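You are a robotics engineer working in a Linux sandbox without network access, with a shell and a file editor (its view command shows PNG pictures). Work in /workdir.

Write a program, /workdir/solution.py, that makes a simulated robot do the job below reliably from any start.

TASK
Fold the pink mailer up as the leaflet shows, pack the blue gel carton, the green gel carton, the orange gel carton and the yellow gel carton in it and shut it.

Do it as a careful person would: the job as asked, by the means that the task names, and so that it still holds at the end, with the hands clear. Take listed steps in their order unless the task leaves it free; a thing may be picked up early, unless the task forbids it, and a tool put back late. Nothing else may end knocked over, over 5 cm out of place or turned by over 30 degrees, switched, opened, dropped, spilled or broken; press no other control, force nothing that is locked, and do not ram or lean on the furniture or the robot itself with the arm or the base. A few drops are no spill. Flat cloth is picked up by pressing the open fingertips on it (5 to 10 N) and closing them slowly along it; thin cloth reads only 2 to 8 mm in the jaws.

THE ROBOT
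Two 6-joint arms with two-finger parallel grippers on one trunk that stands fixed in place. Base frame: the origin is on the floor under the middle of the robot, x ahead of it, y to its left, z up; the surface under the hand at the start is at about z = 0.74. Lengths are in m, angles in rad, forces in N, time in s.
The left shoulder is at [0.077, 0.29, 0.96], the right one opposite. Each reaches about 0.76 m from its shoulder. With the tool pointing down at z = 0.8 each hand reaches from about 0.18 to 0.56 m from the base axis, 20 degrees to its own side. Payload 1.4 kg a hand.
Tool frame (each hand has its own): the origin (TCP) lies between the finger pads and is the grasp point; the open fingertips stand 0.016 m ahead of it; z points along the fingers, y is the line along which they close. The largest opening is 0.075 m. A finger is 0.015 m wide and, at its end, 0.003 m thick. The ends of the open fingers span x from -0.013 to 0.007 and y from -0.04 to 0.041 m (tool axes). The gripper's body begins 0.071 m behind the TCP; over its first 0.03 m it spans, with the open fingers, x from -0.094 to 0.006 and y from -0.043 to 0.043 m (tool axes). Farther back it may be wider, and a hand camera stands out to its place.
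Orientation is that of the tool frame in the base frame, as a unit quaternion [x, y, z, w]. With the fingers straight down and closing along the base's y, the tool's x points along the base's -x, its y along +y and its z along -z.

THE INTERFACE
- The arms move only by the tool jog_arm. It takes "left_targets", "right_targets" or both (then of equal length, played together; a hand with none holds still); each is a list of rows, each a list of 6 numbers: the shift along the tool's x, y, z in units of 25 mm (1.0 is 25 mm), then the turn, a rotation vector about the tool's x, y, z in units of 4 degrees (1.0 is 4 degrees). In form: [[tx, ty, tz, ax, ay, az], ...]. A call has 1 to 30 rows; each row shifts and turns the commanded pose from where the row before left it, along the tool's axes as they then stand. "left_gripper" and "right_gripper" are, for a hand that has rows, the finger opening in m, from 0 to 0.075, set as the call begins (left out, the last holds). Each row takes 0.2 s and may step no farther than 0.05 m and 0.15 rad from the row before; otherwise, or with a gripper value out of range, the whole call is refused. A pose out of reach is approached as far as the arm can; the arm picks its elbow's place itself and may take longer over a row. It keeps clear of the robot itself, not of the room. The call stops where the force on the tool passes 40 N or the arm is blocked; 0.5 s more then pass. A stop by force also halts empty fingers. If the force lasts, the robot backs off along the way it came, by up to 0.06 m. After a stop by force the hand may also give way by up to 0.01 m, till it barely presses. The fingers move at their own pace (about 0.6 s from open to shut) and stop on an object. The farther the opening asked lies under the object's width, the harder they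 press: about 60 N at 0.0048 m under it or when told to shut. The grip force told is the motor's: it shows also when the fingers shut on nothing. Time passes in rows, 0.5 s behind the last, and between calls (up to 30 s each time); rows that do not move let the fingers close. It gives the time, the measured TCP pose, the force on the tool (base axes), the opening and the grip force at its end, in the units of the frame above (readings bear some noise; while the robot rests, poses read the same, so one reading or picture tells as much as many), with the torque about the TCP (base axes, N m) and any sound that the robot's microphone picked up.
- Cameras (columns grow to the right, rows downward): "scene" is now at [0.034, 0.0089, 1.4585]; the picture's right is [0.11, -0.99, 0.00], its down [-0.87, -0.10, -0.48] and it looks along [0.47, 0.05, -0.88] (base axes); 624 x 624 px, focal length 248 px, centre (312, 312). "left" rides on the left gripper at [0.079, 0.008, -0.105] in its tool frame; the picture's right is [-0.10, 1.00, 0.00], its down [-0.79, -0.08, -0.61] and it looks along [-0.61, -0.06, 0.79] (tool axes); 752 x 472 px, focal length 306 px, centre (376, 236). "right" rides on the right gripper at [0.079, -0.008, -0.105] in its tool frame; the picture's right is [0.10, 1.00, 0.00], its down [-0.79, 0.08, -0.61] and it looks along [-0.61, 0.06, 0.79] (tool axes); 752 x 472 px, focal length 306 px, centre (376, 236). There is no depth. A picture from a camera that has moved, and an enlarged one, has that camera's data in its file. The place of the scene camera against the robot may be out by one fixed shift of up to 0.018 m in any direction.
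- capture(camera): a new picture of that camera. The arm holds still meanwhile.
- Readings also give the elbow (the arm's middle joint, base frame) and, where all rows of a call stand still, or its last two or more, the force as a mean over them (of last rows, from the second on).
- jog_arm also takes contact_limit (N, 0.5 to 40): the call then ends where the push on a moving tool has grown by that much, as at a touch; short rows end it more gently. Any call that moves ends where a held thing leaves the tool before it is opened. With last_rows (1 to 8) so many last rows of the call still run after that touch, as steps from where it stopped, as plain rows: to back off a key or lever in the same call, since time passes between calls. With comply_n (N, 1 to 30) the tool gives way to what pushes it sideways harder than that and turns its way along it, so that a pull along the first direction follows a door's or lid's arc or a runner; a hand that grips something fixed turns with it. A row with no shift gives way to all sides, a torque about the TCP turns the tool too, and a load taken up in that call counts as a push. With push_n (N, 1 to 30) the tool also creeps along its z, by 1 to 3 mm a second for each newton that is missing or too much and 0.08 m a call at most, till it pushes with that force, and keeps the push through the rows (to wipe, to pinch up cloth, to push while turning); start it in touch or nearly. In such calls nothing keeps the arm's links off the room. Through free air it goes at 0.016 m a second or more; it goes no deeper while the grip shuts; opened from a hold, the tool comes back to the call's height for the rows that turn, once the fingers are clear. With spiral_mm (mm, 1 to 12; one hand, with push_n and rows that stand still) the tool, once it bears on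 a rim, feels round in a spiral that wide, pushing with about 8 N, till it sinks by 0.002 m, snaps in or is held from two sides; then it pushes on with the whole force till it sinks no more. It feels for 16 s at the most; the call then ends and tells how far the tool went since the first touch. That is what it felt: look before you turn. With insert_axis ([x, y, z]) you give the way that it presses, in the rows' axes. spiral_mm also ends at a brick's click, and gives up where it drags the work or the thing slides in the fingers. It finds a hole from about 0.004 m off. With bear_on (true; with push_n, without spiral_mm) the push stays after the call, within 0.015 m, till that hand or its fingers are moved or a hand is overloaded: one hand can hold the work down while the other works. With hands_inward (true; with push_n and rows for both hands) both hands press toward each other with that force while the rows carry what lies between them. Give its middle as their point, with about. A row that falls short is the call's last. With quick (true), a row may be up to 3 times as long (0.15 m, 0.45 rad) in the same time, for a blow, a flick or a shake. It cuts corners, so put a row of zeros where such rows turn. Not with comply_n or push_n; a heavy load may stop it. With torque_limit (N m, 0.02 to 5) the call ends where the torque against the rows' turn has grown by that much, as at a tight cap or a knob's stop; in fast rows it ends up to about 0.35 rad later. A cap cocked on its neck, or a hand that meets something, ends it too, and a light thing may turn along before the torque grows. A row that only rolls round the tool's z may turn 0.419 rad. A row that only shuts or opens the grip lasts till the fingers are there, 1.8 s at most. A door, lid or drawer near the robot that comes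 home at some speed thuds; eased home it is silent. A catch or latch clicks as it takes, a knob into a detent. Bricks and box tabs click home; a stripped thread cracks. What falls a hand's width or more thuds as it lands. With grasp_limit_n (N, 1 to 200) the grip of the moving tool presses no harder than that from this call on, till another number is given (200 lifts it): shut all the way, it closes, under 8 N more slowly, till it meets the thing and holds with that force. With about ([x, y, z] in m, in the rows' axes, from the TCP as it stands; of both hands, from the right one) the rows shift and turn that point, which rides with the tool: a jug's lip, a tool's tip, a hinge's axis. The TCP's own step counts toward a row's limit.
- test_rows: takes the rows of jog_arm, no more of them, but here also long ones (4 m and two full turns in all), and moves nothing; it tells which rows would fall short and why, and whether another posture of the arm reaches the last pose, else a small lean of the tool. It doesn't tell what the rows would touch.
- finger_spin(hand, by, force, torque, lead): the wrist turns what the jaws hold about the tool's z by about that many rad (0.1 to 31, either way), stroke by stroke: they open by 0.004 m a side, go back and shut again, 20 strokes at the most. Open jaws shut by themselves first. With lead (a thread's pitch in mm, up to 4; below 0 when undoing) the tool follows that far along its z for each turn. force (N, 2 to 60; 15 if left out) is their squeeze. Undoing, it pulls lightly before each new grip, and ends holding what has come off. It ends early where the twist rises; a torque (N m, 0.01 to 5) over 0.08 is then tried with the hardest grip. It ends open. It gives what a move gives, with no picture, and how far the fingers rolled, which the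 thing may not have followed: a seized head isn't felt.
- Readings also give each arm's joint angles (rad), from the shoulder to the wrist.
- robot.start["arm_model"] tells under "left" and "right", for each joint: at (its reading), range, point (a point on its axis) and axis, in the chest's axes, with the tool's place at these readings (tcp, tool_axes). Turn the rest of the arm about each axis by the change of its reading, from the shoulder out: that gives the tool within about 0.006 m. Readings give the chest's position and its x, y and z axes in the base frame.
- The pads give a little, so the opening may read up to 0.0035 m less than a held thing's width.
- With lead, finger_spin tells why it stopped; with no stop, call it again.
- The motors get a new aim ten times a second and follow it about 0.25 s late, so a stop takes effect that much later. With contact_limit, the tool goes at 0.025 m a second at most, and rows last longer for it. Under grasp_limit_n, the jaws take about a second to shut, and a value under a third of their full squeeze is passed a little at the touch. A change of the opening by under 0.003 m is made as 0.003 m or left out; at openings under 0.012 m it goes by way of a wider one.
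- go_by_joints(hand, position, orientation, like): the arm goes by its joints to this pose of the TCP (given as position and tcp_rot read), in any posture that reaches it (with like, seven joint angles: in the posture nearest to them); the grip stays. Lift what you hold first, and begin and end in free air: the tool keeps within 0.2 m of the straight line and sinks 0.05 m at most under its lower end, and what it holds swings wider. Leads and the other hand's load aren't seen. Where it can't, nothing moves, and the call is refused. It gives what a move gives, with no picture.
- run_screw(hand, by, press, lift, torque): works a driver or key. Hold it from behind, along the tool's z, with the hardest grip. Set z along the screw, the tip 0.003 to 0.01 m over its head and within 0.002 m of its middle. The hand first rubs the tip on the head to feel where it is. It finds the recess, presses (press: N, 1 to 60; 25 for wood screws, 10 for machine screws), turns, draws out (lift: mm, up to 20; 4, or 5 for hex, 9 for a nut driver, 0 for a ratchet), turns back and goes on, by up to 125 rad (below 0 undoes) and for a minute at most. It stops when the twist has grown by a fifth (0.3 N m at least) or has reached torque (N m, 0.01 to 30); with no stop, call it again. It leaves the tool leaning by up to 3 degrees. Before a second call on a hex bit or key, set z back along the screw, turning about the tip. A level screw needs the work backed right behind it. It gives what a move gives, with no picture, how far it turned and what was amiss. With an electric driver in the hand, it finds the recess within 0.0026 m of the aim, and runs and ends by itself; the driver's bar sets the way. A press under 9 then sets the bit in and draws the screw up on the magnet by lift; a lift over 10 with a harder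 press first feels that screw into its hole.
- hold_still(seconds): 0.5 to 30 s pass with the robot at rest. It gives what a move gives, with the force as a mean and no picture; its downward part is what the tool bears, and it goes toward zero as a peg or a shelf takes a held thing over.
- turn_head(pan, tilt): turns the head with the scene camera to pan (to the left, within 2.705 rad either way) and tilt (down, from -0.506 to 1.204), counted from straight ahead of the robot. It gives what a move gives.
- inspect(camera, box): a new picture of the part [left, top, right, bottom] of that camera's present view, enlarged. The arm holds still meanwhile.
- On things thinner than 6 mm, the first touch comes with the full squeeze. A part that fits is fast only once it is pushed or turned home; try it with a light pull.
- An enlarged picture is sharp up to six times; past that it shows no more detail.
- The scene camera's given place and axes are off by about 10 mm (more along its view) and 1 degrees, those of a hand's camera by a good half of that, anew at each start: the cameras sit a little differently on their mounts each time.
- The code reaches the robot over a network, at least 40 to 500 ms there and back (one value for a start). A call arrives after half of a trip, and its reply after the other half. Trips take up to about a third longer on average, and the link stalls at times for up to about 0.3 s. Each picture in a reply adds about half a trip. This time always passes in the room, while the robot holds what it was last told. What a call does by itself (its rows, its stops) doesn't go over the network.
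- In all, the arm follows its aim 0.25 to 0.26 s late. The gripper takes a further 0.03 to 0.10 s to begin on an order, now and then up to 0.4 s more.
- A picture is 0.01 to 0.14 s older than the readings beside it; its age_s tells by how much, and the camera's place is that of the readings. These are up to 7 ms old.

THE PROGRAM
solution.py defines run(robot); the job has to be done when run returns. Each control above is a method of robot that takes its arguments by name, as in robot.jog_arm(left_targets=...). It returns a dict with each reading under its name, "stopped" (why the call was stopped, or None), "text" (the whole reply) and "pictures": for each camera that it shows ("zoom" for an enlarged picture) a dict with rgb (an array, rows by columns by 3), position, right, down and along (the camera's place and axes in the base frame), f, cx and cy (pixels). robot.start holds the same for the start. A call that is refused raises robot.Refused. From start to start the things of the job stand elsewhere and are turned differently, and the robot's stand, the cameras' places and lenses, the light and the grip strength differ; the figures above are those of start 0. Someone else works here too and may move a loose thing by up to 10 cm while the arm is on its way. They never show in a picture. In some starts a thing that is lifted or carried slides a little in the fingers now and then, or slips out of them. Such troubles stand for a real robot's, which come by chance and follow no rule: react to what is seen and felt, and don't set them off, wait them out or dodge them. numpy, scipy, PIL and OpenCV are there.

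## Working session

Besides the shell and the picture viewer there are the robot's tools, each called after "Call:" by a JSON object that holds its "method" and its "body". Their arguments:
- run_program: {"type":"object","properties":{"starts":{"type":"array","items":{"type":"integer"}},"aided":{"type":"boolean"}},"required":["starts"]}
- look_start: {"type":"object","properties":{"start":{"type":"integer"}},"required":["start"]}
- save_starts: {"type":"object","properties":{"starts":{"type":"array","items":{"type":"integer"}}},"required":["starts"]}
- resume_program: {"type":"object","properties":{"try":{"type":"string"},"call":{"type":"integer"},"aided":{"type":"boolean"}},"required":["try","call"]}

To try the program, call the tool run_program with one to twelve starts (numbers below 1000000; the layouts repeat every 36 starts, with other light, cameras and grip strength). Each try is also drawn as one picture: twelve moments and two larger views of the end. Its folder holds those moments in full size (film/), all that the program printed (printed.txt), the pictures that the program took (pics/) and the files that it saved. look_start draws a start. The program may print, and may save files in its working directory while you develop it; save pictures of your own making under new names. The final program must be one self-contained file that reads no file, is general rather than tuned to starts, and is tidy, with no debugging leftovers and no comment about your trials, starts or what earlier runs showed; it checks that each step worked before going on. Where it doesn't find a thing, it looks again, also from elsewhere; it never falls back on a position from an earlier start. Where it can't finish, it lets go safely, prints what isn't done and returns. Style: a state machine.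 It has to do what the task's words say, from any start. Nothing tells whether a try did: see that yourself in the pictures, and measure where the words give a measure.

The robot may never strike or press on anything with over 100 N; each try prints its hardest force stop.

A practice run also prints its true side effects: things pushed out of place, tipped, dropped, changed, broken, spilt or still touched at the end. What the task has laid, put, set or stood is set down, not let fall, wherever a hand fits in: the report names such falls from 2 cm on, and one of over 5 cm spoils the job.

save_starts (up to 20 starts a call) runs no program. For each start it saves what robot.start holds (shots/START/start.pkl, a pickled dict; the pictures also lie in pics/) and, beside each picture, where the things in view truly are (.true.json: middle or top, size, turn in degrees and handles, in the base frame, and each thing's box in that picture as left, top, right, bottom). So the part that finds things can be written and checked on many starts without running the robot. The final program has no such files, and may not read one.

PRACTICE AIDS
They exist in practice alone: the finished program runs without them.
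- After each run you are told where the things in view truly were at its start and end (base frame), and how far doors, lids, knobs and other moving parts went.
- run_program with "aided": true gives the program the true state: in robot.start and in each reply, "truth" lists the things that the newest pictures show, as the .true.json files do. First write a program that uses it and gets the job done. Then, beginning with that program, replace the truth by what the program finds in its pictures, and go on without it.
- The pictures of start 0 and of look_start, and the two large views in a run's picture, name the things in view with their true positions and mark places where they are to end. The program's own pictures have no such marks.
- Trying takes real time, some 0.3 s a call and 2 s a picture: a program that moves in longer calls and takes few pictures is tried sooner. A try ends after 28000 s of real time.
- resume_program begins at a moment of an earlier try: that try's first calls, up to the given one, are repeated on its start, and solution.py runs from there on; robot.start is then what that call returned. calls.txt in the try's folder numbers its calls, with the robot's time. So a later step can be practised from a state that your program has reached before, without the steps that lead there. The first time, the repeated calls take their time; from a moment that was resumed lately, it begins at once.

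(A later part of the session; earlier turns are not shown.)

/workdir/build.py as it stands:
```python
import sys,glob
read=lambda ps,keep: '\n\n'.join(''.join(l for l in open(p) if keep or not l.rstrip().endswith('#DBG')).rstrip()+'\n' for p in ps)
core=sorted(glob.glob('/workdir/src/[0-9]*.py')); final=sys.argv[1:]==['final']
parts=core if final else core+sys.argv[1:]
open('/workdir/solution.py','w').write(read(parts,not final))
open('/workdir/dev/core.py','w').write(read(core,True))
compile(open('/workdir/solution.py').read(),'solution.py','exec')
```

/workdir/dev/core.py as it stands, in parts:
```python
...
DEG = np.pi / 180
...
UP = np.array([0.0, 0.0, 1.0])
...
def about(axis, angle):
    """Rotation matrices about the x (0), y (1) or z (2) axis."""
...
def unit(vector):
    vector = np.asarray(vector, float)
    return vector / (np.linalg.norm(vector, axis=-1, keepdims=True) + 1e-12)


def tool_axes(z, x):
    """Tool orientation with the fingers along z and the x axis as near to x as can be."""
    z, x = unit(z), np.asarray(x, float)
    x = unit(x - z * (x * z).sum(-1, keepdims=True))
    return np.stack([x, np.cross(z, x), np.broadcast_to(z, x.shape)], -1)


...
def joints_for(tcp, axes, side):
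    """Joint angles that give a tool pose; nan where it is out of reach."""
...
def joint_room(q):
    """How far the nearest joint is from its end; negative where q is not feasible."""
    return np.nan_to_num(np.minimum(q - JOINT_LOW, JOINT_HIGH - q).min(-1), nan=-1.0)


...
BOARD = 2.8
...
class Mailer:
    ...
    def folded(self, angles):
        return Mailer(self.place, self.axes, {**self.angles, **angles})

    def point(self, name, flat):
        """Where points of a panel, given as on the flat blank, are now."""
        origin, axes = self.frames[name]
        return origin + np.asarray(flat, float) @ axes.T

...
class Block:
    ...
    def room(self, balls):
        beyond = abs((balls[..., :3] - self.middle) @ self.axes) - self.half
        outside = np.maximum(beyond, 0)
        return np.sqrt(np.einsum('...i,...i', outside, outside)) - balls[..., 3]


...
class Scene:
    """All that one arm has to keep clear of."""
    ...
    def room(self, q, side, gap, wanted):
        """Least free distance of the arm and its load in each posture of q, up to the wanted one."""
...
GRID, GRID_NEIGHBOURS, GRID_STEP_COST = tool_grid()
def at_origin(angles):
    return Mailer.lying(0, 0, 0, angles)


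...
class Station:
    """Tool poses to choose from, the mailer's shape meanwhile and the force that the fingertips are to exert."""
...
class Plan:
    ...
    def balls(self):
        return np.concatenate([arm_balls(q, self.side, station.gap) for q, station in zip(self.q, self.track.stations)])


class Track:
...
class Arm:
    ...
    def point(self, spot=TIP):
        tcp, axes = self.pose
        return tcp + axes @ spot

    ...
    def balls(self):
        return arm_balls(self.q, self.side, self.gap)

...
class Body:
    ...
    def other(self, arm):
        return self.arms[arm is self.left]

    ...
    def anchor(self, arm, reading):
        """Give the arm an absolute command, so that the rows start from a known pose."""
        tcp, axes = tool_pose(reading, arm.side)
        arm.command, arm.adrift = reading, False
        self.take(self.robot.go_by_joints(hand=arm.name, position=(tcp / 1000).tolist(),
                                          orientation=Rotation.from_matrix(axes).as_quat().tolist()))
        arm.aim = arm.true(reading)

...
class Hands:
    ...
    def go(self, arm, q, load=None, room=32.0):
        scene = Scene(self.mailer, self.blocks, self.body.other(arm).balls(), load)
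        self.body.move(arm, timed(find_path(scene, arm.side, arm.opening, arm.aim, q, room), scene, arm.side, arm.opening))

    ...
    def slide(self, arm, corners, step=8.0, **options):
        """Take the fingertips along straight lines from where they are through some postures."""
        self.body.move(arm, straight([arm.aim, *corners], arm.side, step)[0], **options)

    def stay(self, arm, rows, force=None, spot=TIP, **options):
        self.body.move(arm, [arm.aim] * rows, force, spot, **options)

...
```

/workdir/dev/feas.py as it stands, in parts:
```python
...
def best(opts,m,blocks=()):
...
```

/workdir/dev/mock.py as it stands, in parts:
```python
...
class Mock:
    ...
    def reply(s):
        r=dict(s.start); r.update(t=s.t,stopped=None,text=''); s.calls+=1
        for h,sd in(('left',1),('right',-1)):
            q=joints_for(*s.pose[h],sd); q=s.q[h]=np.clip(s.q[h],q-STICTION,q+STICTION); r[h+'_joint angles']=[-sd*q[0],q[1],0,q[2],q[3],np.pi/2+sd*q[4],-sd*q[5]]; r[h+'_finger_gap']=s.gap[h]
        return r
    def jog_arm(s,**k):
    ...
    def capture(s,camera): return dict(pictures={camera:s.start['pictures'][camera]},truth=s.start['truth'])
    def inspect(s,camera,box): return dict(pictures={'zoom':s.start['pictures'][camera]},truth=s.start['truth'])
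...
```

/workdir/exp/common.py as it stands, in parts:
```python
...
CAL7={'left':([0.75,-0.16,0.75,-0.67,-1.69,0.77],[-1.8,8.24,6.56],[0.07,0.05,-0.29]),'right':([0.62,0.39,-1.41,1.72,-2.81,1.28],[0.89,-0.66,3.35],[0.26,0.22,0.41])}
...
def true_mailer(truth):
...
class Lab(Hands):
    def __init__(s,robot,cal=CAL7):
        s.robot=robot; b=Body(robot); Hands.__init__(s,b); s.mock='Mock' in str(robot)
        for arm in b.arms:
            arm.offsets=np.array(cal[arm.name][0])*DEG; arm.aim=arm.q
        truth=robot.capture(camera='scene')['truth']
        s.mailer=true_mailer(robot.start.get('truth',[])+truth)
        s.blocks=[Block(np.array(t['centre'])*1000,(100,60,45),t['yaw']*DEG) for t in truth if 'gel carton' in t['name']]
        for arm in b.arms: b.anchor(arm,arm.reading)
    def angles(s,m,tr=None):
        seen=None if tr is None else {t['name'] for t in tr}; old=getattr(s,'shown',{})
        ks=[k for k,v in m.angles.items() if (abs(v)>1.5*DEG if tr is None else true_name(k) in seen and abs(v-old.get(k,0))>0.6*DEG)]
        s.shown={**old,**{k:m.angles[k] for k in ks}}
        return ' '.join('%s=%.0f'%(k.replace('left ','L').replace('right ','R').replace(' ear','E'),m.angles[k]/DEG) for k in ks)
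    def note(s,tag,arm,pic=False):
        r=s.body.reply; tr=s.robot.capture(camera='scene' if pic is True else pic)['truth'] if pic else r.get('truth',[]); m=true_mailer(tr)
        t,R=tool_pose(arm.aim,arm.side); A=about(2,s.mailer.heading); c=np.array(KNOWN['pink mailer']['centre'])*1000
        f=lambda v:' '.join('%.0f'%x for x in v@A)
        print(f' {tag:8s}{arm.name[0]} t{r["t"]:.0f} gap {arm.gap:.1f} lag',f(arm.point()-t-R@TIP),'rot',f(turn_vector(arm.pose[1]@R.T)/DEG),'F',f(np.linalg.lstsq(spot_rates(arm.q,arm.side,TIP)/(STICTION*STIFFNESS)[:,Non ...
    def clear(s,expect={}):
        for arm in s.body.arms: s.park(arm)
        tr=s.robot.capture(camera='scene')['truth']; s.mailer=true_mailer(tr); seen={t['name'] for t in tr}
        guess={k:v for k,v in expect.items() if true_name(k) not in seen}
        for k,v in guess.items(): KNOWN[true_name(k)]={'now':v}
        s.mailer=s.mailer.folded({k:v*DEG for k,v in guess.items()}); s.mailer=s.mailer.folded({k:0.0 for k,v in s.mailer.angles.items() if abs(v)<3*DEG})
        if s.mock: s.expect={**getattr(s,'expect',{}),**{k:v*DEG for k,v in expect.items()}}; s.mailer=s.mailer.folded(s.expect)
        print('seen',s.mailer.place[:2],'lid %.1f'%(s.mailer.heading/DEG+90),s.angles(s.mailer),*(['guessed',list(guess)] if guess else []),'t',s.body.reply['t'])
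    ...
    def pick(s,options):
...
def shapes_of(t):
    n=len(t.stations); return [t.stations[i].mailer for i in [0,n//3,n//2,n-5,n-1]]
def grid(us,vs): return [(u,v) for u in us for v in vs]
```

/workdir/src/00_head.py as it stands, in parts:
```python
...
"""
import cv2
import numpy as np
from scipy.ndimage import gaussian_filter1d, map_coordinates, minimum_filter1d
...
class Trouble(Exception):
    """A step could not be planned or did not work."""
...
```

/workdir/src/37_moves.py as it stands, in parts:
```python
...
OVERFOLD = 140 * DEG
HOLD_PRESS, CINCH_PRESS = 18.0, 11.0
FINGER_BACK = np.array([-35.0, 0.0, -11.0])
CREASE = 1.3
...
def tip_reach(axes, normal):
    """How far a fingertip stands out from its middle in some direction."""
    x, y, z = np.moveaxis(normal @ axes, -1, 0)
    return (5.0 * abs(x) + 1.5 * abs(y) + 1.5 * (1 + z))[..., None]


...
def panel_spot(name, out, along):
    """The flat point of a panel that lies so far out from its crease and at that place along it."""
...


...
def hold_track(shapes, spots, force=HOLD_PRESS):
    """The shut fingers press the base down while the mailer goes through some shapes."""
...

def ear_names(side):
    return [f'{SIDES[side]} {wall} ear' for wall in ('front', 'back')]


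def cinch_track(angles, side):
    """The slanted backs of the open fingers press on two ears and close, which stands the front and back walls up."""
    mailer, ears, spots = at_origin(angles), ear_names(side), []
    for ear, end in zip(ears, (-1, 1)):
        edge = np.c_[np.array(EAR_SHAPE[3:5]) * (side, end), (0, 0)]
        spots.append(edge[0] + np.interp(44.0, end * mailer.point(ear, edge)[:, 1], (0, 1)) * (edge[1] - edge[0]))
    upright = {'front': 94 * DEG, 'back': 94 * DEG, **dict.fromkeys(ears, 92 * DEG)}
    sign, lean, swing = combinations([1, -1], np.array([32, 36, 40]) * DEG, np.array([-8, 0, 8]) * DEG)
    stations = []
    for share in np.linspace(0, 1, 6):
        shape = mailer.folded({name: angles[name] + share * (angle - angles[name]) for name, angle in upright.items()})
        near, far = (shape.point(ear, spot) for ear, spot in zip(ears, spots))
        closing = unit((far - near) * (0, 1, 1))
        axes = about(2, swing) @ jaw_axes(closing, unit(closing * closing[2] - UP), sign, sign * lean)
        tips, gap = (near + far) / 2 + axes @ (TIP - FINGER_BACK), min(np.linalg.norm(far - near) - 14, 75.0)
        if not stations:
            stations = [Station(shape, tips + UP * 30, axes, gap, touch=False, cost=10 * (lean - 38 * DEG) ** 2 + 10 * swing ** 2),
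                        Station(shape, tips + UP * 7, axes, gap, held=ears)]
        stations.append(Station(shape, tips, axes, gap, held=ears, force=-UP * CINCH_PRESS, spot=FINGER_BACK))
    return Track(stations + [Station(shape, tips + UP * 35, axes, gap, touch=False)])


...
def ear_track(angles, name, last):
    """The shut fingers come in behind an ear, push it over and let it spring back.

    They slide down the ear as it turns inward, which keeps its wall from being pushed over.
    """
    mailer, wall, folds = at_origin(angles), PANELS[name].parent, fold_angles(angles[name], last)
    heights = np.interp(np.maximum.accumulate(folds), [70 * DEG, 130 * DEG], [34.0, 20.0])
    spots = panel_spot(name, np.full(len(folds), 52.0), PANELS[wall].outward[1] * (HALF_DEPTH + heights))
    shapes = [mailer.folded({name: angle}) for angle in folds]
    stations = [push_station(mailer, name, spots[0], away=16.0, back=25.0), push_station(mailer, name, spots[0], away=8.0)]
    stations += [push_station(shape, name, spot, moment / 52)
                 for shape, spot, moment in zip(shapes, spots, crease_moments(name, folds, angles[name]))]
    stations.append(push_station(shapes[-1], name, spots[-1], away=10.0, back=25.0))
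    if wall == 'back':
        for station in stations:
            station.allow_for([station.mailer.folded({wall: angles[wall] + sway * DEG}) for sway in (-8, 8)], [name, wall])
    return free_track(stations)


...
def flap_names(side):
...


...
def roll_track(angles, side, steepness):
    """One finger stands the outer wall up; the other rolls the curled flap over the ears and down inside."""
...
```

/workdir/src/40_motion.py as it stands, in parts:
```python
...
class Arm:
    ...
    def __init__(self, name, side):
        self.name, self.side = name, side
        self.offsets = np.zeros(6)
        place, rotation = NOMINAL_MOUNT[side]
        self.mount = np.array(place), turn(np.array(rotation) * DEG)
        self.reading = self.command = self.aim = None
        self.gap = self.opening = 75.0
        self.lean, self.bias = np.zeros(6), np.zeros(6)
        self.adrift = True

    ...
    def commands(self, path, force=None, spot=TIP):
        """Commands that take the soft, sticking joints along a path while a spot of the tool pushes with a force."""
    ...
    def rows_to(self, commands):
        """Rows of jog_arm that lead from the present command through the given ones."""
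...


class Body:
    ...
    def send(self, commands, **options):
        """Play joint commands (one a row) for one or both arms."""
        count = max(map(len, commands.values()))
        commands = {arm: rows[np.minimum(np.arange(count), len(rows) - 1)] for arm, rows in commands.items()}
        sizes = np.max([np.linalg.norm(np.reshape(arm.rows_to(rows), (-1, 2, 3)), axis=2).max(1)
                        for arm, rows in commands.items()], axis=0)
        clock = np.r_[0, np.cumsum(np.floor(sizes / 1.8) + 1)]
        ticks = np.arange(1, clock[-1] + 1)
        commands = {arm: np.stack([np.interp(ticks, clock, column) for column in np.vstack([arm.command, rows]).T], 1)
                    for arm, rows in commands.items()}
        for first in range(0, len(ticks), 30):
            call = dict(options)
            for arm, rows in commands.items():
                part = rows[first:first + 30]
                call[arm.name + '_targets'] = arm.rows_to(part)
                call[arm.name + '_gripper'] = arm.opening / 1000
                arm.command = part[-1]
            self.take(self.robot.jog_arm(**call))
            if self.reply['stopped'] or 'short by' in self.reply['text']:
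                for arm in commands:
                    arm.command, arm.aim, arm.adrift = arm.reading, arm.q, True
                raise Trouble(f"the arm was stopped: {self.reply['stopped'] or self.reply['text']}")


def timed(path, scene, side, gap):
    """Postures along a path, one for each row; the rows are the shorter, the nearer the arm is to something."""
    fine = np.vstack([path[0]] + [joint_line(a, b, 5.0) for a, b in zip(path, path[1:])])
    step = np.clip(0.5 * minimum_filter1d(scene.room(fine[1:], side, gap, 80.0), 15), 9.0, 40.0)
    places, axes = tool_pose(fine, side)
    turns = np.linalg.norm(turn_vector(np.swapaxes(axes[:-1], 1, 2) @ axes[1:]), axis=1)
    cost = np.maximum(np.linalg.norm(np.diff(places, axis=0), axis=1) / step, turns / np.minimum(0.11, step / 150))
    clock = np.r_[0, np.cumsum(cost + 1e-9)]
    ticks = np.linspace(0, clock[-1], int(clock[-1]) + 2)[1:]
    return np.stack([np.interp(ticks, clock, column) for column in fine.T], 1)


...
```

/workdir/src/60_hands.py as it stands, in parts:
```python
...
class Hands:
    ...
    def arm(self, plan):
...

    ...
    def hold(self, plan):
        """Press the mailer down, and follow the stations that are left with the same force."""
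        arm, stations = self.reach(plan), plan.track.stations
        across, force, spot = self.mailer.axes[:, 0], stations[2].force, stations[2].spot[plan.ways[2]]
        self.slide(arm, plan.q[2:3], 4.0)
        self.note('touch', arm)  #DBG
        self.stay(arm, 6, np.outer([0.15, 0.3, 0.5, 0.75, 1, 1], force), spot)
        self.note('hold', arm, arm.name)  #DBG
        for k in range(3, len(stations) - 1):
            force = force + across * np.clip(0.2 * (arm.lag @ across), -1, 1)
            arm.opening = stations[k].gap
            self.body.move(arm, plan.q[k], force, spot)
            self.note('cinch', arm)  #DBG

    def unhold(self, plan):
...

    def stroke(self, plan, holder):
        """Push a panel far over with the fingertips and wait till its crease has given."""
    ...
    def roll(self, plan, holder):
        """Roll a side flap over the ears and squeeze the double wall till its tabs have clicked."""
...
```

```bash
cd /workdir
python3 - <<'E'
import re
p='src/37_moves.py'; s=open(p).read()
s=s.replace("FINGER_BACK = np.array([-35.0, 0.0, -11.0])","FINGER_BACK = np.array([-30.0, 0.0, -16.0])")
s=s.replace('''def ear_names(side):''','''def seat_track(angles, side):
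    """The shut fingers press on the top of a double wall, which sinks its tabs into their slots."""
    mailer, top = at_origin(angles), flap_names(side)[1]
    ways = GRID[(GRID[:, 2, 2] < -0.9) & (abs(GRID[:, 0, 0]) > 0.75)]
    axes = np.tile(ways, (3, 1, 1))
    tips = np.repeat(mailer.point(top, panel_spot(top, np.full(3, 3.4), np.array([-20.0, 0.0, 20.0]))), len(ways), 0)
    tips = tips + UP * (BOARD / 2 + tip_reach(axes, UP))
    above = Station(mailer, tips + UP * 25, axes, touch=False, cost=30 * axes[:, 0, 2] ** 2 + abs(tips[:, 1]) / 100)
    return Track([above, Station(mailer, tips + UP * 3, axes, held=flap_names(side)),
                  Station(mailer, tips - UP * 2, axes, held=flap_names(side) + ear_names(side), force=-UP * SEAT_PRESS), above])


def ear_names(side):''')
s=s.replace("HOLD_PRESS, CINCH_PRESS = 18.0, 11.0","HOLD_PRESS, CINCH_PRESS, SEAT_PRESS = 18.0, 11.0, 22.0")
s=s.replace("[70 * DEG, 130 * DEG], [34.0, 20.0]","[70 * DEG, 130 * DEG, 150 * DEG], [34.0, 20.0, 16.0]")
s=s.replace("Station(shape, tips + UP * 30, axes, gap, touch=False, cost=10","Station(shape, tips + UP * 40, axes, gap, touch=False, cost=10").replace("Station(shape, tips + UP * 7, axes, gap, held=ears)]","Station(shape, tips + UP * 10, axes, gap, held=ears)]").replace("Station(shape, tips + UP * 35, axes, gap, touch=False)])","Station(shape, tips + UP * 45, axes, gap, touch=False)])")
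open(p,'w').write(s)
p='src/60_hands.py'; s=open(p).read()
s=s.replace("across, force, spot = self.mailer.axes[:, 0], stations[2].force, stations[2].spot[plan.ways[2]]","force, spot = stations[2].force, stations[2].spot[plan.ways[2]]")
s=s.replace("force = force + across * np.clip(0.2 * (arm.lag @ across), -1, 1)","force = force + np.clip(0.2 * arm.lag * (1, 1, 0), -1, 1)")
s=s.replace("self.note('hold', arm, arm.name)  #DBG","self.note('hold', arm)  #DBG")
open(p,'w').write(s)
p='exp/common.py'; s=open(p).read()
s=s.replace("        for arm in b.arms: b.anchor(arm,arm.reading)\n","""        for arm in b.arms: b.anchor(arm,arm.reading)
        take=b.take; keys=set(b.reply)
        def loud(r):
            take(r)
            for l in r['text'].splitlines():
                if any(w in l.lower() for w in('sound','click','heard','thud','micro')): print('   SOUND t%.0f'%r['t'],l[:150],[(k,r[k]) for k in set(r)-keys if k not in('pictures','truth')])
        b.take=loud
""")
s=s.replace(""",*[l for l in r['text'].splitlines() if 'sound' in l.lower() or 'click' in l.lower()])""",")")
s=s.replace("    def note(s,tag,arm,pic=False):\n","    quiet=()\n    def note(s,tag,arm,pic=False):\n        if tag.split()[0] in s.quiet: true_mailer(s.body.reply.get('truth',[])); return\n")
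open(p,'w').write(s)
E
cat > exp/a.py <<'E'
def steps(lab):
    A=lambda:lab.mailer.angles
    lab.clear({'front':77,'back':73,'right outer':44,'right top':49,'right inner':13,'left inner':19,'right front ear':77,'left front ear':75,'right back ear':76,'left back ear':75})
    sd=1; o,tp,n=flap_names(sd)
    up={**A(),'front':91*DEG,'back':91*DEG}
    p,h=lab.pick([(roll_track(up,sd,e),cinch_track(A(),-sd)) for e in(1,0.85)])
    real=lab.mailer; lab.hold(h); lab.mailer=real.folded(up); lab.hold=lambda h:None
    lab.quiet=('at','near','waited','open')
    lab.roll(p,h); del lab.hold; lab.clear({n:109,tp:70,o:90})
    p,=lab.pick([(seat_track(A(),sd),None)]); lab.hold(p); lab.note('seat',lab.arm(p),lab.arm(p).name); lab.unhold(p); lab.clear({n:90,tp:90,o:90})
    lab.quiet=('at','near','waited','open','touch','hold')
    for n in ear_names(-1):
        t=ear_track(A(),n,150*DEG)
        lab.stroke(*lab.pick([(t,hold_track(shapes_of(t),grid([-70,-35,0,35,70],[-30,0,30])))])); lab.clear({n:89})
E
python3 build.py exp/common.py exp/a.py; python3 dev/mock.py 7 @380,0,0 2>&1 | cut -c1-170 | tail -30
```

```text
seen [380.   0.] lid 0.0  t 7.6000000000000005
seen [380.   0.] lid 0.0 front=77 back=73 RfrontE=77 RbackE=76 Router=44 Rtop=49 Rinner=13 LfrontE=75 LbackE=75 Linner=19 guessed ['front', 'back', 'right outer', 'right 
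plan right cost 0.01 tip [163.8 -20.   67.7] z [-7.2  4.1 -5.6] x [-3.2 -9.1 -2.5]
plan left cost 0.69 tip [-71.8   0.   60. ] z [ 6.4  0.  -7.7] x [ 7.7 -0.   6.4]
 touch   l t16 gap 74.0 lag 0 -0 0 rot -0 -0 -0 F 2 0 -1 |  | moved 0 0 -0 0
 hold    l t18 gap 74.0 lag -17 -19 -35 rot -4 7 1 F 1 -0 -2 |  | moved 0 0 -0 0
 cinch   l t18 gap 64.4 lag -16 -18 -34 rot -4 7 1 F 2 0 -2 |  | moved 0 0 -0 0
 cinch   l t19 gap 55.3 lag -13 -8 -30 rot -2 6 1 F 2 0 -1 |  | moved 0 0 -0 0
 cinch   l t20 gap 46.7 lag -11 -3 -28 rot -1 6 1 F 1 0 -1 |  | moved 0 0 -0 0
 cinch   l t21 gap 38.7 lag -9 -0 -25 rot 0 5 1 F 1 0 -1 |  | moved 0 0 -0 0
 cinch   l t22 gap 31.4 lag -5 2 -23 rot 1 4 0 F 1 -0 -1 |  | moved 0 0 -0 0
 squeezedr t52 gap 2.7 lag 0 2 1 rot 0 0 -0 F -0 1 -4 |  | moved 0 0 -0 0
seen [380.   0.] lid 0.0 front=77 back=73 RfrontE=77 RbackE=76 Router=90 Rtop=70 Rinner=109 LfrontE=75 LbackE=75 Linner=19 guessed ['right inner', 'right top', 'right out
plan right cost 0.02 tip [105.1  -0.   63.6] z [ -0.   0. -10.] x [ 8.1  5.9 -0. ]
 touch   r t88 gap 2.7 lag 0 -0 0 rot -0 -0 -0 F 0 1 -2 |  | moved 0 0 -0 0
 hold    r t90 gap 2.7 lag 13 -41 -46 rot -10 -2 -0 F -0 -0 -3 |  | moved 0 0 -0 0
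 seat    r t90 gap 2.7 lag 13 -41 -46 rot -10 -2 -0 F -0 -0 -3 |  | moved 0 0 -0 0
seen [380.   0.] lid 0.0 front=77 back=73 RfrontE=77 RbackE=76 Router=90 Rtop=90 Rinner=90 LfrontE=75 LbackE=75 Linner=19 guessed ['right inner', 'right top', 'right oute
plan left cost 0.00 tip [-124.9  -26.6   42.9] z [ 5.9 -0.  -8.1] x [ 7.7 -3.1  5.6]
plan right cost 0.00 tip [ 70.  -30.    3.7] z [ 2.2  3.4 -9.1] x [-2.6 -8.8 -3.9]
 held    l t137 gap 2.7 lag 0 -2 -1 rot -0 0 -0 F 2 0 -2 |  | moved 0 0 -0 0
seen [380.   0.] lid 0.0 front=77 back=73 RfrontE=77 RbackE=76 Router=90 Rtop=90 Rinner=90 LfrontE=89 LbackE=75 Linner=19 guessed ['left front ear'] t 158.99999999999997
plan left cost 0.00 tip [-124.8   29.7   45.6] z [ 7.5  4.3 -5. ] x [ 5.4 -8.4  0.9]
plan right cost 0.00 tip [ 70.  -30.    3.7] z [ 2.2  3.4 -9.1] x [-2.6 -8.8 -3.9]
 held    l t196 gap 2.7 lag -0 2 1 rot 0 -0 0 F 1 -0 -1 |  | moved 0 0 -0 0
seen [380.   0.] lid 0.0 front=77 back=73 RfrontE=77 RbackE=76 Router=90 Rtop=90 Rinner=90 LfrontE=89 LbackE=89 Linner=19 guessed ['left back ear'] t 219.29999999999995
start 7 sim 219 calls 108 cpu 7.2
```

Call:
{"method": "resume_program", "body": {"try": "037_start7", "call": 426, "aided": true}}

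```text
start 7: the program ran to its end; ended at 1065 s after 40 calls; force stops 0; side effects: none; picture: runs/043_start7/film.png
truly, at the start (base frame, m): pink mailer middle [0.402, -0.069, 0.741], turned -71.0 degrees; blue gel carton middle [0.419, -0.454, 0.766], turned -90.0 degrees; pink mailer inside top [0.406, -0.068, 0.743], turned -71.0 degrees; green gel carton middle [0.489, -0.457, 0.766], turned -95.0 degrees; orange gel carton middle [0.559, -0.461, 0.766], turned -92.0 degrees; yellow gel carton middle [0.629, -0.465, 0.766], turned -96.0 degrees; pink mailer front wall middle [0.309, -0.1, 0.741], turned to 0.0 degrees (shut 90.0, open 0.0); pink mailer left front ear middle [0.267, 0.028, 0.741], turned to -0.0 degrees (shut 90.0, open 0.0); pink mailer left outer wall middle [0.357, 0.064, 0.741], turned to 0.0 degrees (shut 90.0, open 0.0); pink mailer left wall top middle [0.346, 0.097, 0.741], turned to 0.0 degrees (shut 90.0, open 0.0); pink mailer left inner wall middle [0.335, 0.129, 0.741], turned to 0.0 degrees (shut 90.0, open 0.0); pink mailer right front ear middle [0.353, -0.227, 0.741], turned to -0.0 degrees (shut 90.0, open 0.0); pink mailer back wall middle [0.495, -0.038, 0.741], turned to -0.0 degrees (shut 90.0, open 0.0); pink mailer left back ear middle [0.451, 0.09, 0.741], turned to 0.0 degrees (shut 90.0, open 0.0); pink mailer right outer wall middle [0.446, -0.202, 0.741], turned to 0.0 degrees (shut 90.0, open 0.0); pink mailer right wall top middle [0.458, -0.235, 0.741], turned to 0.0 degrees (shut 90.0, open 0.0)
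truly, at the end (base frame, m): pink mailer middle [0.382, 0.003, 0.741], turned -90.0 degrees; pink mailer inside top [0.386, 0.003, 0.743], turned -90.0 degrees; green gel carton middle [0.489, -0.457, 0.766], turned -95.0 degrees; orange gel carton middle [0.559, -0.461, 0.766], turned -92.0 degrees; yellow gel carton middle [0.629, -0.465, 0.766], turned -96.0 degrees; pink mailer right front ear middle [0.343, -0.102, 0.773], turned to 89.6 degrees (shut 90.0, open 0.0); pink mailer right outer wall middle [0.381, -0.106, 0.773], turned to 89.9 degrees (shut 90.0, open 0.0); pink mailer right inner wall middle [0.381, -0.099, 0.776], turned to 109.6 degrees (shut 90.0, open 0.0); pink mailer right wall top middle [0.381, -0.102, 0.806], turned to 69.3 degrees (shut 90.0, open 0.0); pink mailer left front ear middle [0.342, 0.116, 0.773], turned to 74.7 degrees (shut 90.0, open 0.0); pink mailer left back ear middle [0.42, 0.115, 0.772], turned to 75.9 degrees (shut 90.0, open 0.0); pink mailer front wall middle [0.313, 0.003, 0.773], turned to 86.7 degrees (shut 90.0, open 0.0); pink mailer back wall middle [0.449, 0.002, 0.773], turned to 89.1 degrees (shut 90.0, open 0.0); pink mailer left outer wall middle [0.382, 0.143, 0.742], turned to 0.1 degrees (shut 90.0, open 0.0); pink mailer left lid wing middle [0.451, 0.123, 0.871], turned to 0.3 degrees (shut 90.0, open 0.0); pink mailer lid middle [0.451, 0.002, 0.869], turned to -0.7 degrees (shut 90.0, open 0.0)
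truly, parts that move: pink mailer front wall turns from 90 (shut) to 0 (open) degrees: 0 at the start, 0 to 86.7 on the way, 86.7 at the end; pink mailer left front ear turns from 90 (shut) to 0 (open) degrees: -0 at the start, -0 to 93.5 on the way, 74.7 at the end; pink mailer left outer wall turns from 90 (shut) to 0 (open) degrees: 0 at the start, 0 to 0.1 on the way, 0.1 at the end; pink mailer left wall top turns from 90 (shut) to 0 (open) degrees: 0 at the start, 0 to 0.3 on the way, 0.3 at the end; pink mailer left inner wall turns from 90 (shut) to 0 (open) degrees: 0 at the start, 0 to 18.6 on the way, 18.6 at the end; pink mailer right front ear turns from 90 (shut) to 0 (open) degrees: -0 at the start, -0 to 89.9 on the way, 89.6 at the end; pink mailer back wall turns from 90 (shut) to 0 (open) degrees: -0 at the start, -0 to 89.1 on the way, 89.1 at the end; pink mailer left back ear turns from 90 (shut) to 0 (open) degrees: 0 at the start, 0 to 95.6 on the way, 75.9 at the end
seen [380.   0.] lid 0.0  t 998.2
seen [380.   0.] lid 0.0 front=77 back=73 RfrontE=77 RbackE=76 Router=44 Rtop=49 Rinner=13 LfrontE=75 LbackE=75 Linner=19 guessed ['front', 'back', 'right outer', 'right top', 'right inner', 'left inner', 'right front ear', 'left front ear', 'right back ear', 'left back ear'] t 998.2
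plan right cost 0.01 tip [163.8 -20.   67.7] z [-7.2  4.1 -5.6] x [-3.2 -9.1 -2.5]
plan left cost 0.69 tip [-71.8   0.   60. ] z [ 6.4  0.  -7.7] x [ 7.7 -0.   6.4]
 touch   l t1014 gap 73.7 lag 1 -2 1 rot 0 0 -1 F 1 1 -1 | LbackE=76 | moved 0 0 1 0
 hold    l t1017 gap 73.3 lag -1 -2 -2 rot 0 1 -1 F 2 0 -9 |  | moved 0 0 1 0
 cinch   l t1018 gap 63.8 lag -3 -2 -2 rot 0 1 -1 F 3 1 -10 | front=79 back=77 | moved 0 0 -0 0
 cinch   l t1020 gap 54.3 lag -3 -3 -2 rot -0 0 -0 F 5 2 -11 | front=81 back=81 LfrontE=76 LbackE=77 | moved 0 0 -0 0
 cinch   l t1022 gap 45.6 lag -3 -2 -1 rot -1 0 -0 F 5 2 -10 | back=83 LfrontE=81 LbackE=81 | moved 0 0 -0 0
 cinch   l t1023 gap 37.6 lag 0 -2 0 rot -1 -0 -0 F 4 2 -9 | front=82 back=85 lid=-1 LfrontE=87 LbackE=88 | moved 0 0 -0 0
 cinch   l t1024 gap 31.2 lag 2 -2 1 rot -0 -0 -1 F 3 2 -9 | front=83 back=87 RbackE=83 LfrontE=91 LbackE=92 | moved 0 0 -0 0
TROUBLE the arm was stopped: stopped in row 1 (right hand): the held thing left the tool; the commanded pose is now the measured one
```

```bash
cd /workdir; cat > dev/p.sh <<'E'
#!/bin/bash
# print the newest run's output compactly
r=$(ls -d /workdir/runs/${1:-}* | tail -1); echo $r; sed -e 's/ guessed \[.*\]//' $r/printed.txt | cut -c1-${2:-190}; tail -1 $r/calls.txt
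E
chmod +x dev/p.sh; dev/p.sh | head -20
```

```text
/workdir/runs/043_start7
seen [380.   0.] lid 0.0  t 998.2
seen [380.   0.] lid 0.0 front=77 back=73 RfrontE=77 RbackE=76 Router=44 Rtop=49 Rinner=13 LfrontE=75 LbackE=75 Linner=19 t 998.2
plan right cost 0.01 tip [163.8 -20.   67.7] z [-7.2  4.1 -5.6] x [-3.2 -9.1 -2.5]
plan left cost 0.69 tip [-71.8   0.   60. ] z [ 6.4  0.  -7.7] x [ 7.7 -0.   6.4]
 touch   l t1014 gap 73.7 lag 1 -2 1 rot 0 0 -1 F 1 1 -1 | LbackE=76 | moved 0 0 1 0
 hold    l t1017 gap 73.3 lag -1 -2 -2 rot 0 1 -1 F 2 0 -9 |  | moved 0 0 1 0
 cinch   l t1018 gap 63.8 lag -3 -2 -2 rot 0 1 -1 F 3 1 -10 | front=79 back=77 | moved 0 0 -0 0
 cinch   l t1020 gap 54.3 lag -3 -3 -2 rot -0 0 -0 F 5 2 -11 | front=81 back=81 LfrontE=76 LbackE=77 | moved 0 0 -0 0
 cinch   l t1022 gap 45.6 lag -3 -2 -1 rot -1 0 -0 F 5 2 -10 | back=83 LfrontE=81 LbackE=81 | moved 0 0 -0 0
 cinch   l t1023 gap 37.6 lag 0 -2 0 rot -1 -0 -0 F 4 2 -9 | front=82 back=85 lid=-1 LfrontE=87 LbackE=88 | moved 0 0 -0 0
 cinch   l t1024 gap 31.2 lag 2 -2 1 rot -0 -0 -1 F 3 2 -9 | front=83 back=87 RbackE=83 LfrontE=91 LbackE=92 | moved 0 0 -0 0
TROUBLE the arm was stopped: stopped in row 1 (right hand): the held thing left the tool; the commanded pose is now the measured one
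466 1065.1 s jog_arm
```

```bash
cd /workdir; python3 - <<'E'
p='src/40_motion.py'; s=open(p).read()
old=s[s.index("        for first in range(0, len(ticks), 30):"):s.index("def timed(")]
new='''        first = 0
        while first < len(ticks):
            call, parts = dict(options), {arm: rows[first:first + 30] for arm, rows in commands.items()}
            for arm, part in parts.items():
                call[arm.name + '_targets'], call[arm.name + '_gripper'] = arm.rows_to(part), arm.opening / 1000
                arm.command = part[-1]
            self.take(self.robot.jog_arm(**call))
            stopped, first = self.reply['stopped'], first + 30
            if stopped or 'short by' in self.reply['text']:
                for arm in commands:
                    arm.command, arm.adrift = arm.reading, True
                if not stopped or 'left the tool' not in stopped or any(arm.load is not None for arm in commands):
                    for arm in commands:
                        arm.aim = arm.q
                    raise Trouble(f"the arm was stopped: {stopped or self.reply['text']}")
                first += int(re.search(r'row (\\d+)', stopped)[1]) - 31


'''
s=s.replace(old,new).replace("self.reading = self.command = self.aim = None","self.reading = self.command = self.aim = self.load = None")
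open(p,'w').write(s)
p='src/00_head.py'; s=open(p).read(); s=s.replace('import cv2\n','import re\n\nimport cv2\n'); open(p,'w').write(s)
E
cat > exp/b.py <<'E'
def run(robot):
    lab=Lab(robot); b=lab.body; arm=b.right; arm.opening=0.0; b.left.opening=31
    print(b.reply['text'][:900])
    def show(tag):
        tr=robot.capture(camera='right')['truth']+robot.capture(camera='left')['truth']
        print(tag,'gap %.1f'%arm.gap,b.reply['right_finger_force'],{t['name'][12:]:t['now'] for t in tr if 'now' in t and any(k in t['name'] for k in('right inner','right wall top','right outer'))})
    show('start')
    for f in(200,30,18,10,6,3):
        lab.stay(arm,5,grasp_limit_n=f); show(f)
    arm.opening=25; lab.stay(arm,3,grasp_limit_n=200); show('open')
E
python3 build.py exp/common.py exp/b.py
```

```text
(no output)
```

Call:
{"method": "resume_program", "body": {"try": "043_start7", "call": 466, "aided": true}}

```text
start 7: the program ran to its end; ended at 1094 s after 26 calls; force stops 0; side effects: none; picture: runs/044_start7/film.png
truly, at the start (base frame, m): pink mailer middle [0.402, -0.069, 0.741], turned -71.0 degrees; blue gel carton middle [0.419, -0.454, 0.766], turned -90.0 degrees; pink mailer inside top [0.406, -0.068, 0.743], turned -71.0 degrees; green gel carton middle [0.489, -0.457, 0.766], turned -95.0 degrees; orange gel carton middle [0.559, -0.461, 0.766], turned -92.0 degrees; yellow gel carton middle [0.629, -0.465, 0.766], turned -96.0 degrees; pink mailer front wall middle [0.309, -0.1, 0.741], turned to 0.0 degrees (shut 90.0, open 0.0); pink mailer left front ear middle [0.267, 0.028, 0.741], turned to -0.0 degrees (shut 90.0, open 0.0); pink mailer left outer wall middle [0.357, 0.064, 0.741], turned to 0.0 degrees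 (shut 90.0, open 0.0); pink mailer left wall top middle [0.346, 0.097, 0.741], turned to 0.0 degrees (shut 90.0, open 0.0); pink mailer left inner wall middle [0.335, 0.129, 0.741], turned to 0.0 degrees (shut 90.0, open 0.0); pink mailer right front ear middle [0.353, -0.227, 0.741], turned to -0.0 degrees (shut 90.0, open 0.0); pink mailer back wall middle [0.495, -0.038, 0.741], turned to -0.0 degrees (shut 90.0, open 0.0); pink mailer left back ear middle [0.451, 0.09, 0.741], turned to 0.0 degrees (shut 90.0, open 0.0); pink mailer right outer wall middle [0.446, -0.202, 0.741], turned to 0.0 degrees (shut 90.0, open 0.0); pink mailer right wall top middle [0.458, -0.235, 0.741], turned to 0.0 degrees (shut 90.0, open 0.0)
truly, at the end (base frame, m): pink mailer middle [0.382, 0.0, 0.741], turned -90.0 degrees; pink mailer inside top [0.386, 0.0, 0.743], turned -90.0 degrees; orange gel carton middle [0.559, -0.461, 0.766], turned -92.0 degrees; yellow gel carton middle [0.629, -0.465, 0.766], turned -96.0 degrees; pink mailer right front ear middle [0.343, -0.105, 0.773], turned to 89.6 degrees (shut 90.0, open 0.0); pink mailer right outer wall middle [0.382, -0.108, 0.773], turned to 89.9 degrees (shut 90.0, open 0.0); pink mailer right inner wall middle [0.382, -0.101, 0.776], turned to 109.2 degrees (shut 90.0, open 0.0); pink mailer right wall top middle [0.382, -0.105, 0.806], turned to 69.5 degrees (shut 90.0, open 0.0); pink mailer left front ear middle [0.342, 0.113, 0.773], turned to 74.5 degrees (shut 90.0, open 0.0); pink mailer left back ear middle [0.42, 0.112, 0.772], turned to 75.6 degrees (shut 90.0, open 0.0); pink mailer left outer wall middle [0.381, 0.14, 0.742], turned to 0.0 degrees (shut 90.0, open 0.0); pink mailer front wall middle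 [0.313, 0.0, 0.773], turned to 86.6 degrees (shut 90.0, open 0.0); pink mailer back wall middle [0.449, 0.0, 0.773], turned to 88.9 degrees (shut 90.0, open 0.0); pink mailer left lid wing middle [0.451, 0.121, 0.871], turned to 0.3 degrees (shut 90.0, open 0.0); pink mailer lid middle [0.451, 0.0, 0.869], turned to -0.6 degrees (shut 90.0, open 0.0); pink mailer left wall top middle [0.381, 0.175, 0.742], turned to 0.3 degrees (shut 90.0, open 0.0)
truly, parts that move: pink mailer front wall turns from 90 (shut) to 0 (open) degrees: 0 at the start, 0 to 86.7 on the way, 86.6 at the end; pink mailer left front ear turns from 90 (shut) to 0 (open) degrees: -0 at the start, -0 to 93.5 on the way, 74.5 at the end; pink mailer left outer wall turns from 90 (shut) to 0 (open) degrees: 0 at the start, 0 to 0.1 on the way, 0 at the end; pink mailer left wall top turns from 90 (shut) to 0 (open) degrees: 0 at the start, 0 to 0.3 on the way, 0.3 at the end; pink mailer left inner wall turns from 90 (shut) to 0 (open) degrees: 0 at the start, 0 to 18.6 on the way, 18.6 at the end; pink mailer right front ear turns from 90 (shut) to 0 (open) degrees: -0 at the start, -0 to 89.9 on the way, 89.6 at the end; pink mailer back wall turns from 90 (shut) to 0 (open) degrees: -0 at the start, -0 to 89.1 on the way, 88.9 at the end; pink mailer left back ear turns from 90 (shut) to 0 (open) degrees: 0 at the start, 0 to 95.6 on the way, 75.6 at the end
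t: 1068.2
left_position: [0.3785, 0.0625, 0.8046]
left_tcp_rot: [0.667, -0.661, 0.22, 0.266]
left_wrist_force: [0.1, -0.3, -0.8]
left_ft_torque: [0.06, -0.02, 0.0]
left_finger_gap: 0.0319
left_finger_force: 0.1
left_joint angles: [0.288, 0.62, 0.0, 2.1, 0.257, 0.883, 1.929]
left_elbow: [0.226, 0.251, 1.1751]
right_position: [0.3476, -0.1015, 0.7626]
right_tcp_rot: [-0.008, 0.98, 0.017, 0.2]
right_wrist_force: [-0.7, 0.5, -0.6]
right_ft_torque: [0.03, 0.01, -0.02]
right_finger_gap: 0.0182
right_finger_force: 0.1
right_joint angles: [0.632, 0.466, 0.0, 2.218, 0.105, 1.773, 0.578]
right_elbow: [0.1722, -0.2182, 1.196]
chest position: [0.0, 0.0001, 0.9601]
chest axes: [[1.0, 0.0, 0.0], [0.0, 1.0, 0.0], [0.0, 0.0, 1.0]]
head pan, tilt: [-0.4, 1.002]
start gap 18.2 0.1 {'right outer wall': 89.9, 'right inner wall': 109.6, 'right wall top': 69.3}
200 gap 8.4 50.0 {'right outer wall': 90.1, 'right inner wall': 110.2, 'right wall top': 69.9}
30 gap 8.7 31.2 {'right outer wall': 90.1, 'right inner wall': 110.2, 'right wall top': 69.9}
18 gap 8.7 20.5 {'right outer wall': 90.1, 'right inner wall': 110.2, 'right wall top': 69.9}
10 gap 9.1 10.5 {'right outer wall': 90.0, 'right inner wall': 110.0, 'right wall top': 70.1}
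6 gap 9.1 5.9 {'right outer wall': 90.0, 'right inner wall': 109.9, 'right wall top': 70.1}
3 gap 9.1 5.8 {'right outer wall': 90.0, 'right inner wall': 109.9, 'right wall top': 70.2}
open gap 25.1 0.1 {'right outer wall': 89.9, 'right inner wall': 109.2, 'right wall top': 69.5}
```

```bash
cd /workdir; cat > exp/a.py <<'E'
def steps(lab):
    A=lambda:lab.mailer.angles
    sd=1; o,tp,n=flap_names(sd)
    lab.clear({'front':87,'back':89,o:90,tp:70,n:109,'left inner':19,'right front ear':90,'left front ear':75,'right back ear':90,'left back ear':75})
    p,=lab.pick([(seat_track(A(),sd),None)]); lab.hold(p); lab.note('seat',lab.arm(p),lab.arm(p).name); lab.unhold(p); lab.note('off',lab.arm(p),lab.arm(p).name); lab.clear({n:90,tp:90,o:90})
    lab.quiet=('at','near','waited','open','touch','hold')
    for n in ear_names(-1):
        t=ear_track(A(),n,150*DEG)
        lab.stroke(*lab.pick([(t,hold_track(shapes_of(t),grid([-70,-35,0,35,70],[-30,0,30])))])); lab.clear({n:89})
def run(robot):
    lab=Lab(robot)
    for arm in lab.body.arms:
        arm.opening=arm.gap
        if not lab.mock: t,R=arm.pose; lab.slide(arm,[joints_for(t+UP*(70 if arm.side<0 else 50),R,arm.side)])
    try: steps(lab)
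    except Trouble as e: print('TROUBLE',e)
E
python3 build.py exp/common.py exp/a.py; python3 dev/mock.py 7 @380,0,0 2>&1 | cut -c1-170 | tail -3;  tail -1 runs/044_start7/calls.txt
```

```text
 held    l t133 gap 2.7 lag -0 2 1 rot 0 -0 0 F 1 -0 -1 |  | moved 0 0 -0 0
seen [380.   0.] lid 0.0 front=87 back=89 RfrontE=90 RbackE=90 Router=90 Rtop=90 Rinner=90 LfrontE=89 LbackE=89 Linner=19 guessed ['left back ear'] t 160.50000000000003
start 7 sim 161 calls 71 cpu 4.3
492 1093.3 s capture
```

Call:
{"method": "resume_program", "body": {"try": "044_start7", "call": 492, "aided": true}}

```text
start 7: the program ran to its end; ended at 1327 s after 101 calls; force stops 0; side effects: none; picture: runs/045_start7/film.png
truly, at the start (base frame, m): pink mailer middle [0.402, -0.069, 0.741], turned -71.0 degrees; blue gel carton middle [0.419, -0.454, 0.766], turned -90.0 degrees; pink mailer inside top [0.406, -0.068, 0.743], turned -71.0 degrees; green gel carton middle [0.489, -0.457, 0.766], turned -95.0 degrees; orange gel carton middle [0.559, -0.461, 0.766], turned -92.0 degrees; yellow gel carton middle [0.629, -0.465, 0.766], turned -96.0 degrees; pink mailer front wall middle [0.309, -0.1, 0.741], turned to 0.0 degrees (shut 90.0, open 0.0); pink mailer left front ear middle [0.267, 0.028, 0.741], turned to -0.0 degrees (shut 90.0, open 0.0); pink mailer left outer wall middle [0.357, 0.064, 0.741], turned to 0.0 degrees (shut 90.0, open 0.0); pink mailer left wall top middle [0.346, 0.097, 0.741], turned to 0.0 degrees (shut 90.0, open 0.0); pink mailer left inner wall middle [0.335, 0.129, 0.741], turned to 0.0 degrees (shut 90.0, open 0.0); pink mailer right front ear middle [0.353, -0.227, 0.741], turned to -0.0 degrees (shut 90.0, open 0.0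); pink mailer back wall middle [0.495, -0.038, 0.741], turned to -0.0 degrees (shut 90.0, open 0.0); pink mailer left back ear middle [0.451, 0.09, 0.741], turned to 0.0 degrees (shut 90.0, open 0.0); pink mailer right outer wall middle [0.446, -0.202, 0.741], turned to 0.0 degrees (shut 90.0, open 0.0); pink mailer right wall top middle [0.458, -0.235, 0.741], turned to 0.0 degrees (shut 90.0, open 0.0)
truly, at the end (base frame, m): pink mailer middle [0.382, 0.0, 0.741], turned -90.0 degrees; blue gel carton middle [0.419, -0.454, 0.766], turned -90.0 degrees; pink mailer inside top [0.386, 0.0, 0.743], turned -90.0 degrees; green gel carton middle [0.489, -0.457, 0.766], turned -95.0 degrees; orange gel carton middle [0.559, -0.461, 0.766], turned -92.0 degrees; yellow gel carton middle [0.629, -0.465, 0.766], turned -96.0 degrees; carton board middle [0.524, -0.459, 0.744], turned -93.0 degrees
truly, parts that move: pink mailer front wall turns from 90 (shut) to 0 (open) degrees: 0 at the start, 0 to 86.7 on the way, 83.6 at the end; pink mailer left front ear turns from 90 (shut) to 0 (open) degrees: -0 at the start, -0 to 147.6 on the way, 88.1 at the end; pink mailer left outer wall turns from 90 (shut) to 0 (open) degrees: 0 at the start, 0 to 0.1 on the way, -0 at the end; pink mailer left wall top turns from 90 (shut) to 0 (open) degrees: 0 at the start, 0 to 0.3 on the way, 0.3 at the end; pink mailer left inner wall turns from 90 (shut) to 0 (open) degrees: 0 at the start, 0 to 18.6 on the way, 18.6 at the end; pink mailer right front ear turns from 90 (shut) to 0 (open) degrees: -0 at the start, -0 to 89.7 on the way, 89.6 at the end; pink mailer back wall turns from 90 (shut) to 0 (open) degrees: -0 at the start, -0 to 89.1 on the way, 86.2 at the end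; pink mailer left back ear turns from 90 (shut) to 0 (open) degrees: 0 at the start, 0 to 154.2 on the way, 91.5 at the end
seen [382.   0.] lid 0.0 front=87 back=89 RfrontE=90 RbackE=90 Router=90 Rtop=70 Rinner=109 LfrontE=75 LbackE=75 Linner=19 guessed ['front', 'back', 'right outer', 'right top', 'right inner', 'left inner', 'right front ear', 'left front ear', 'right back ear', 'left back ear'] t 1114.2
plan right cost 0.09 tip [105.1  -0.   65.4] z [-0.   4.1 -9.1] x [ 8.1 -5.4 -2.4]
 touch   r t1133 gap 0.0 lag -1 -1 5 rot 0 0 -0 F -0 2 -5 | Rwing=1 | moved 0 0 -0 0
 hold    r t1135 gap 0.0 lag -2 -5 -1 rot -1 0 0 F 0 1 -25 |  | moved 0 0 -0 0
 seat    r t1135 gap 0.0 lag -2 -5 -1 rot -1 0 0 F 0 1 -25 |  | moved 0 0 -0 0
 off     r t1139 gap 0.0 lag -0 -2 -2 rot -0 -0 -0 F -1 -1 3 |  | moved 0 0 -0 0
seen [382.   0.] lid 0.0 front=86 back=89 RfrontE=90 RbackE=90 Router=90 Rtop=90 Rinner=90 LfrontE=74 LbackE=75 Linner=19 guessed ['right inner', 'right top', 'right outer'] t 1147.0
plan left cost 0.00 tip [-126.2  -20.5   35.8] z [ 5.4  2.2 -8.1] x [-4.4 -7.5 -5. ]
plan right cost 0.00 tip [ 70.  -30.    2.5] z [-1.8  1.  -9.8] x [ 9.8  0.1 -1.8]
 held    l t1205 gap 0.0 lag -0 -2 -2 rot -0 0 -0 F 1 -1 -2 | front=84 back=88 Rtop=70 Rinner=108 LfrontE=148 | moved 0 0 -0 0
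seen [382.   0.] lid 0.0 front=84 back=88 RfrontE=90 RbackE=90 Router=90 Rtop=70 Rinner=108 LfrontE=89 LbackE=76 Linner=19 guessed ['left front ear'] t 1236.5
plan left cost 0.15 tip [-124.2   19.    34.5] z [ 7.5  4.3 -5. ] x [ 5.4 -8.4  0.9]
plan right cost 0.00 tip [ 70.  -30.    2.3] z [-0.   2.1 -9.8] x [ 8.1 -5.7 -1.2]
 held    l t1294 gap 0.0 lag -0 -1 -2 rot -0 0 0 F 1 1 -0 | back=86 Rinner=108 LfrontE=88 LbackE=151 | moved 0 0 -0 0
seen [382.   0.] lid 0.0 front=84 back=86 RfrontE=90 RbackE=90 Router=90 Rtop=70 Rinner=108 LfrontE=88 LbackE=89 Linner=19 guessed ['left back ear'] t 1326.1
```

```bash
cd /workdir; cat > exp/b.py <<'E'
def look_from(lab,arm,target,direction,dist=170,least=12):
    place,rot=arm.mount; best=None
    for roll in np.arange(0,360,15)*DEG:
      for off in (0,0.25,0.45):
        cam=tool_axes(direction,(np.cos(roll),np.sin(roll),0))@about(0,-off); axes=cam@rot.T; tcp=target-dist*unit(direction)-axes@place
        q=joints_for(tcp,axes,arm.side)
        if joint_room(q)>0.1:
            r=Scene(lab.mailer,lab.blocks,lab.body.other(arm).balls()).room(q[None],arm.side,arm.opening,30)[0]
            sc=min(joint_room(q),0.4)*50+r-10*off
            if r>least and (best is None or sc>best[0]): best=(sc,q)
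    if best is None: print('no view'); return
    lab.go(arm,best[1]); r=lab.robot.capture(camera=arm.name); p=r['pictures'][arm.name]
    t,R=arm.pose; c=t+R@(place+CAL7[arm.name][1]); l=(target-c)@(R@rot); return p['cx']+p['f']*l[0]/l[2],p['cy']+p['f']*l[1]/l[2]
def zoom(lab,arm,xy,w=64):
    x,y=xy; x=np.clip(x,w,752-w); y=np.clip(y,w*.63,472-w*.63); lab.robot.inspect(camera=arm.name,box=[int(x-w),int(y-w*.63),int(x+w),int(y+w*.63)])
def steps(lab):
    lab.clear({'front':84,'back':86,'right outer':90,'right top':70,'right inner':108,'left inner':19,'right front ear':90,'left front ear':88,'right back ear':90,'left back ear':90})
    m=lab.mailer; arm=lab.body.left; arm.opening=75
    for tgt,d,dist in(((101,-35,2),(1,0,-0.8),150),((-101,-35,2),(-0.2,0.1,-1),170)):
        xy=look_from(lab,arm,m.point('base',tgt),m.axes@d,dist)
        if xy: zoom(lab,arm,xy)
E
python3 build.py exp/common.py exp/b.py; python3 dev/mock.py 7 @382,0,0 2>&1 | cut -c1-100| tail -5; tail -1 runs/045_start7/calls.txt
```

```text
seen [382.   0.] lid 0.0  t 7.6000000000000005
seen [382.   0.] lid 0.0 front=84 back=86 RfrontE=90 RbackE=90 Router=90 Rtop=70 Rinner=108 LfrontE=
no view
start 7 sim 12 calls 5 cpu 0.3
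593 1326.6 s capture
```

```bash
cd /workdir; sed -i 's/((101,-35,2),(1,0,-0.8),150),((-101,-35,2),(-0.2,0.1,-1),170)/((101,-35,2),(1,0,-0.75),215),((101,-35,2),(0.35,0,-1),215),((-101,-35,2),(-0.1,0.1,-1),215)/' exp/b.py; python3 build.py exp/common.py exp/b.py; python3 dev/mock.py 7 @382,0,0 2>&1 | cut -c1-100| tail -3
```

```text
seen [382.   0.] lid 0.0  t 7.6000000000000005
seen [382.   0.] lid 0.0 front=84 back=86 RfrontE=90 RbackE=90 Router=90 Rtop=70 Rinner=108 LfrontE=
start 7 sim 25 calls 8 cpu 1.2
```

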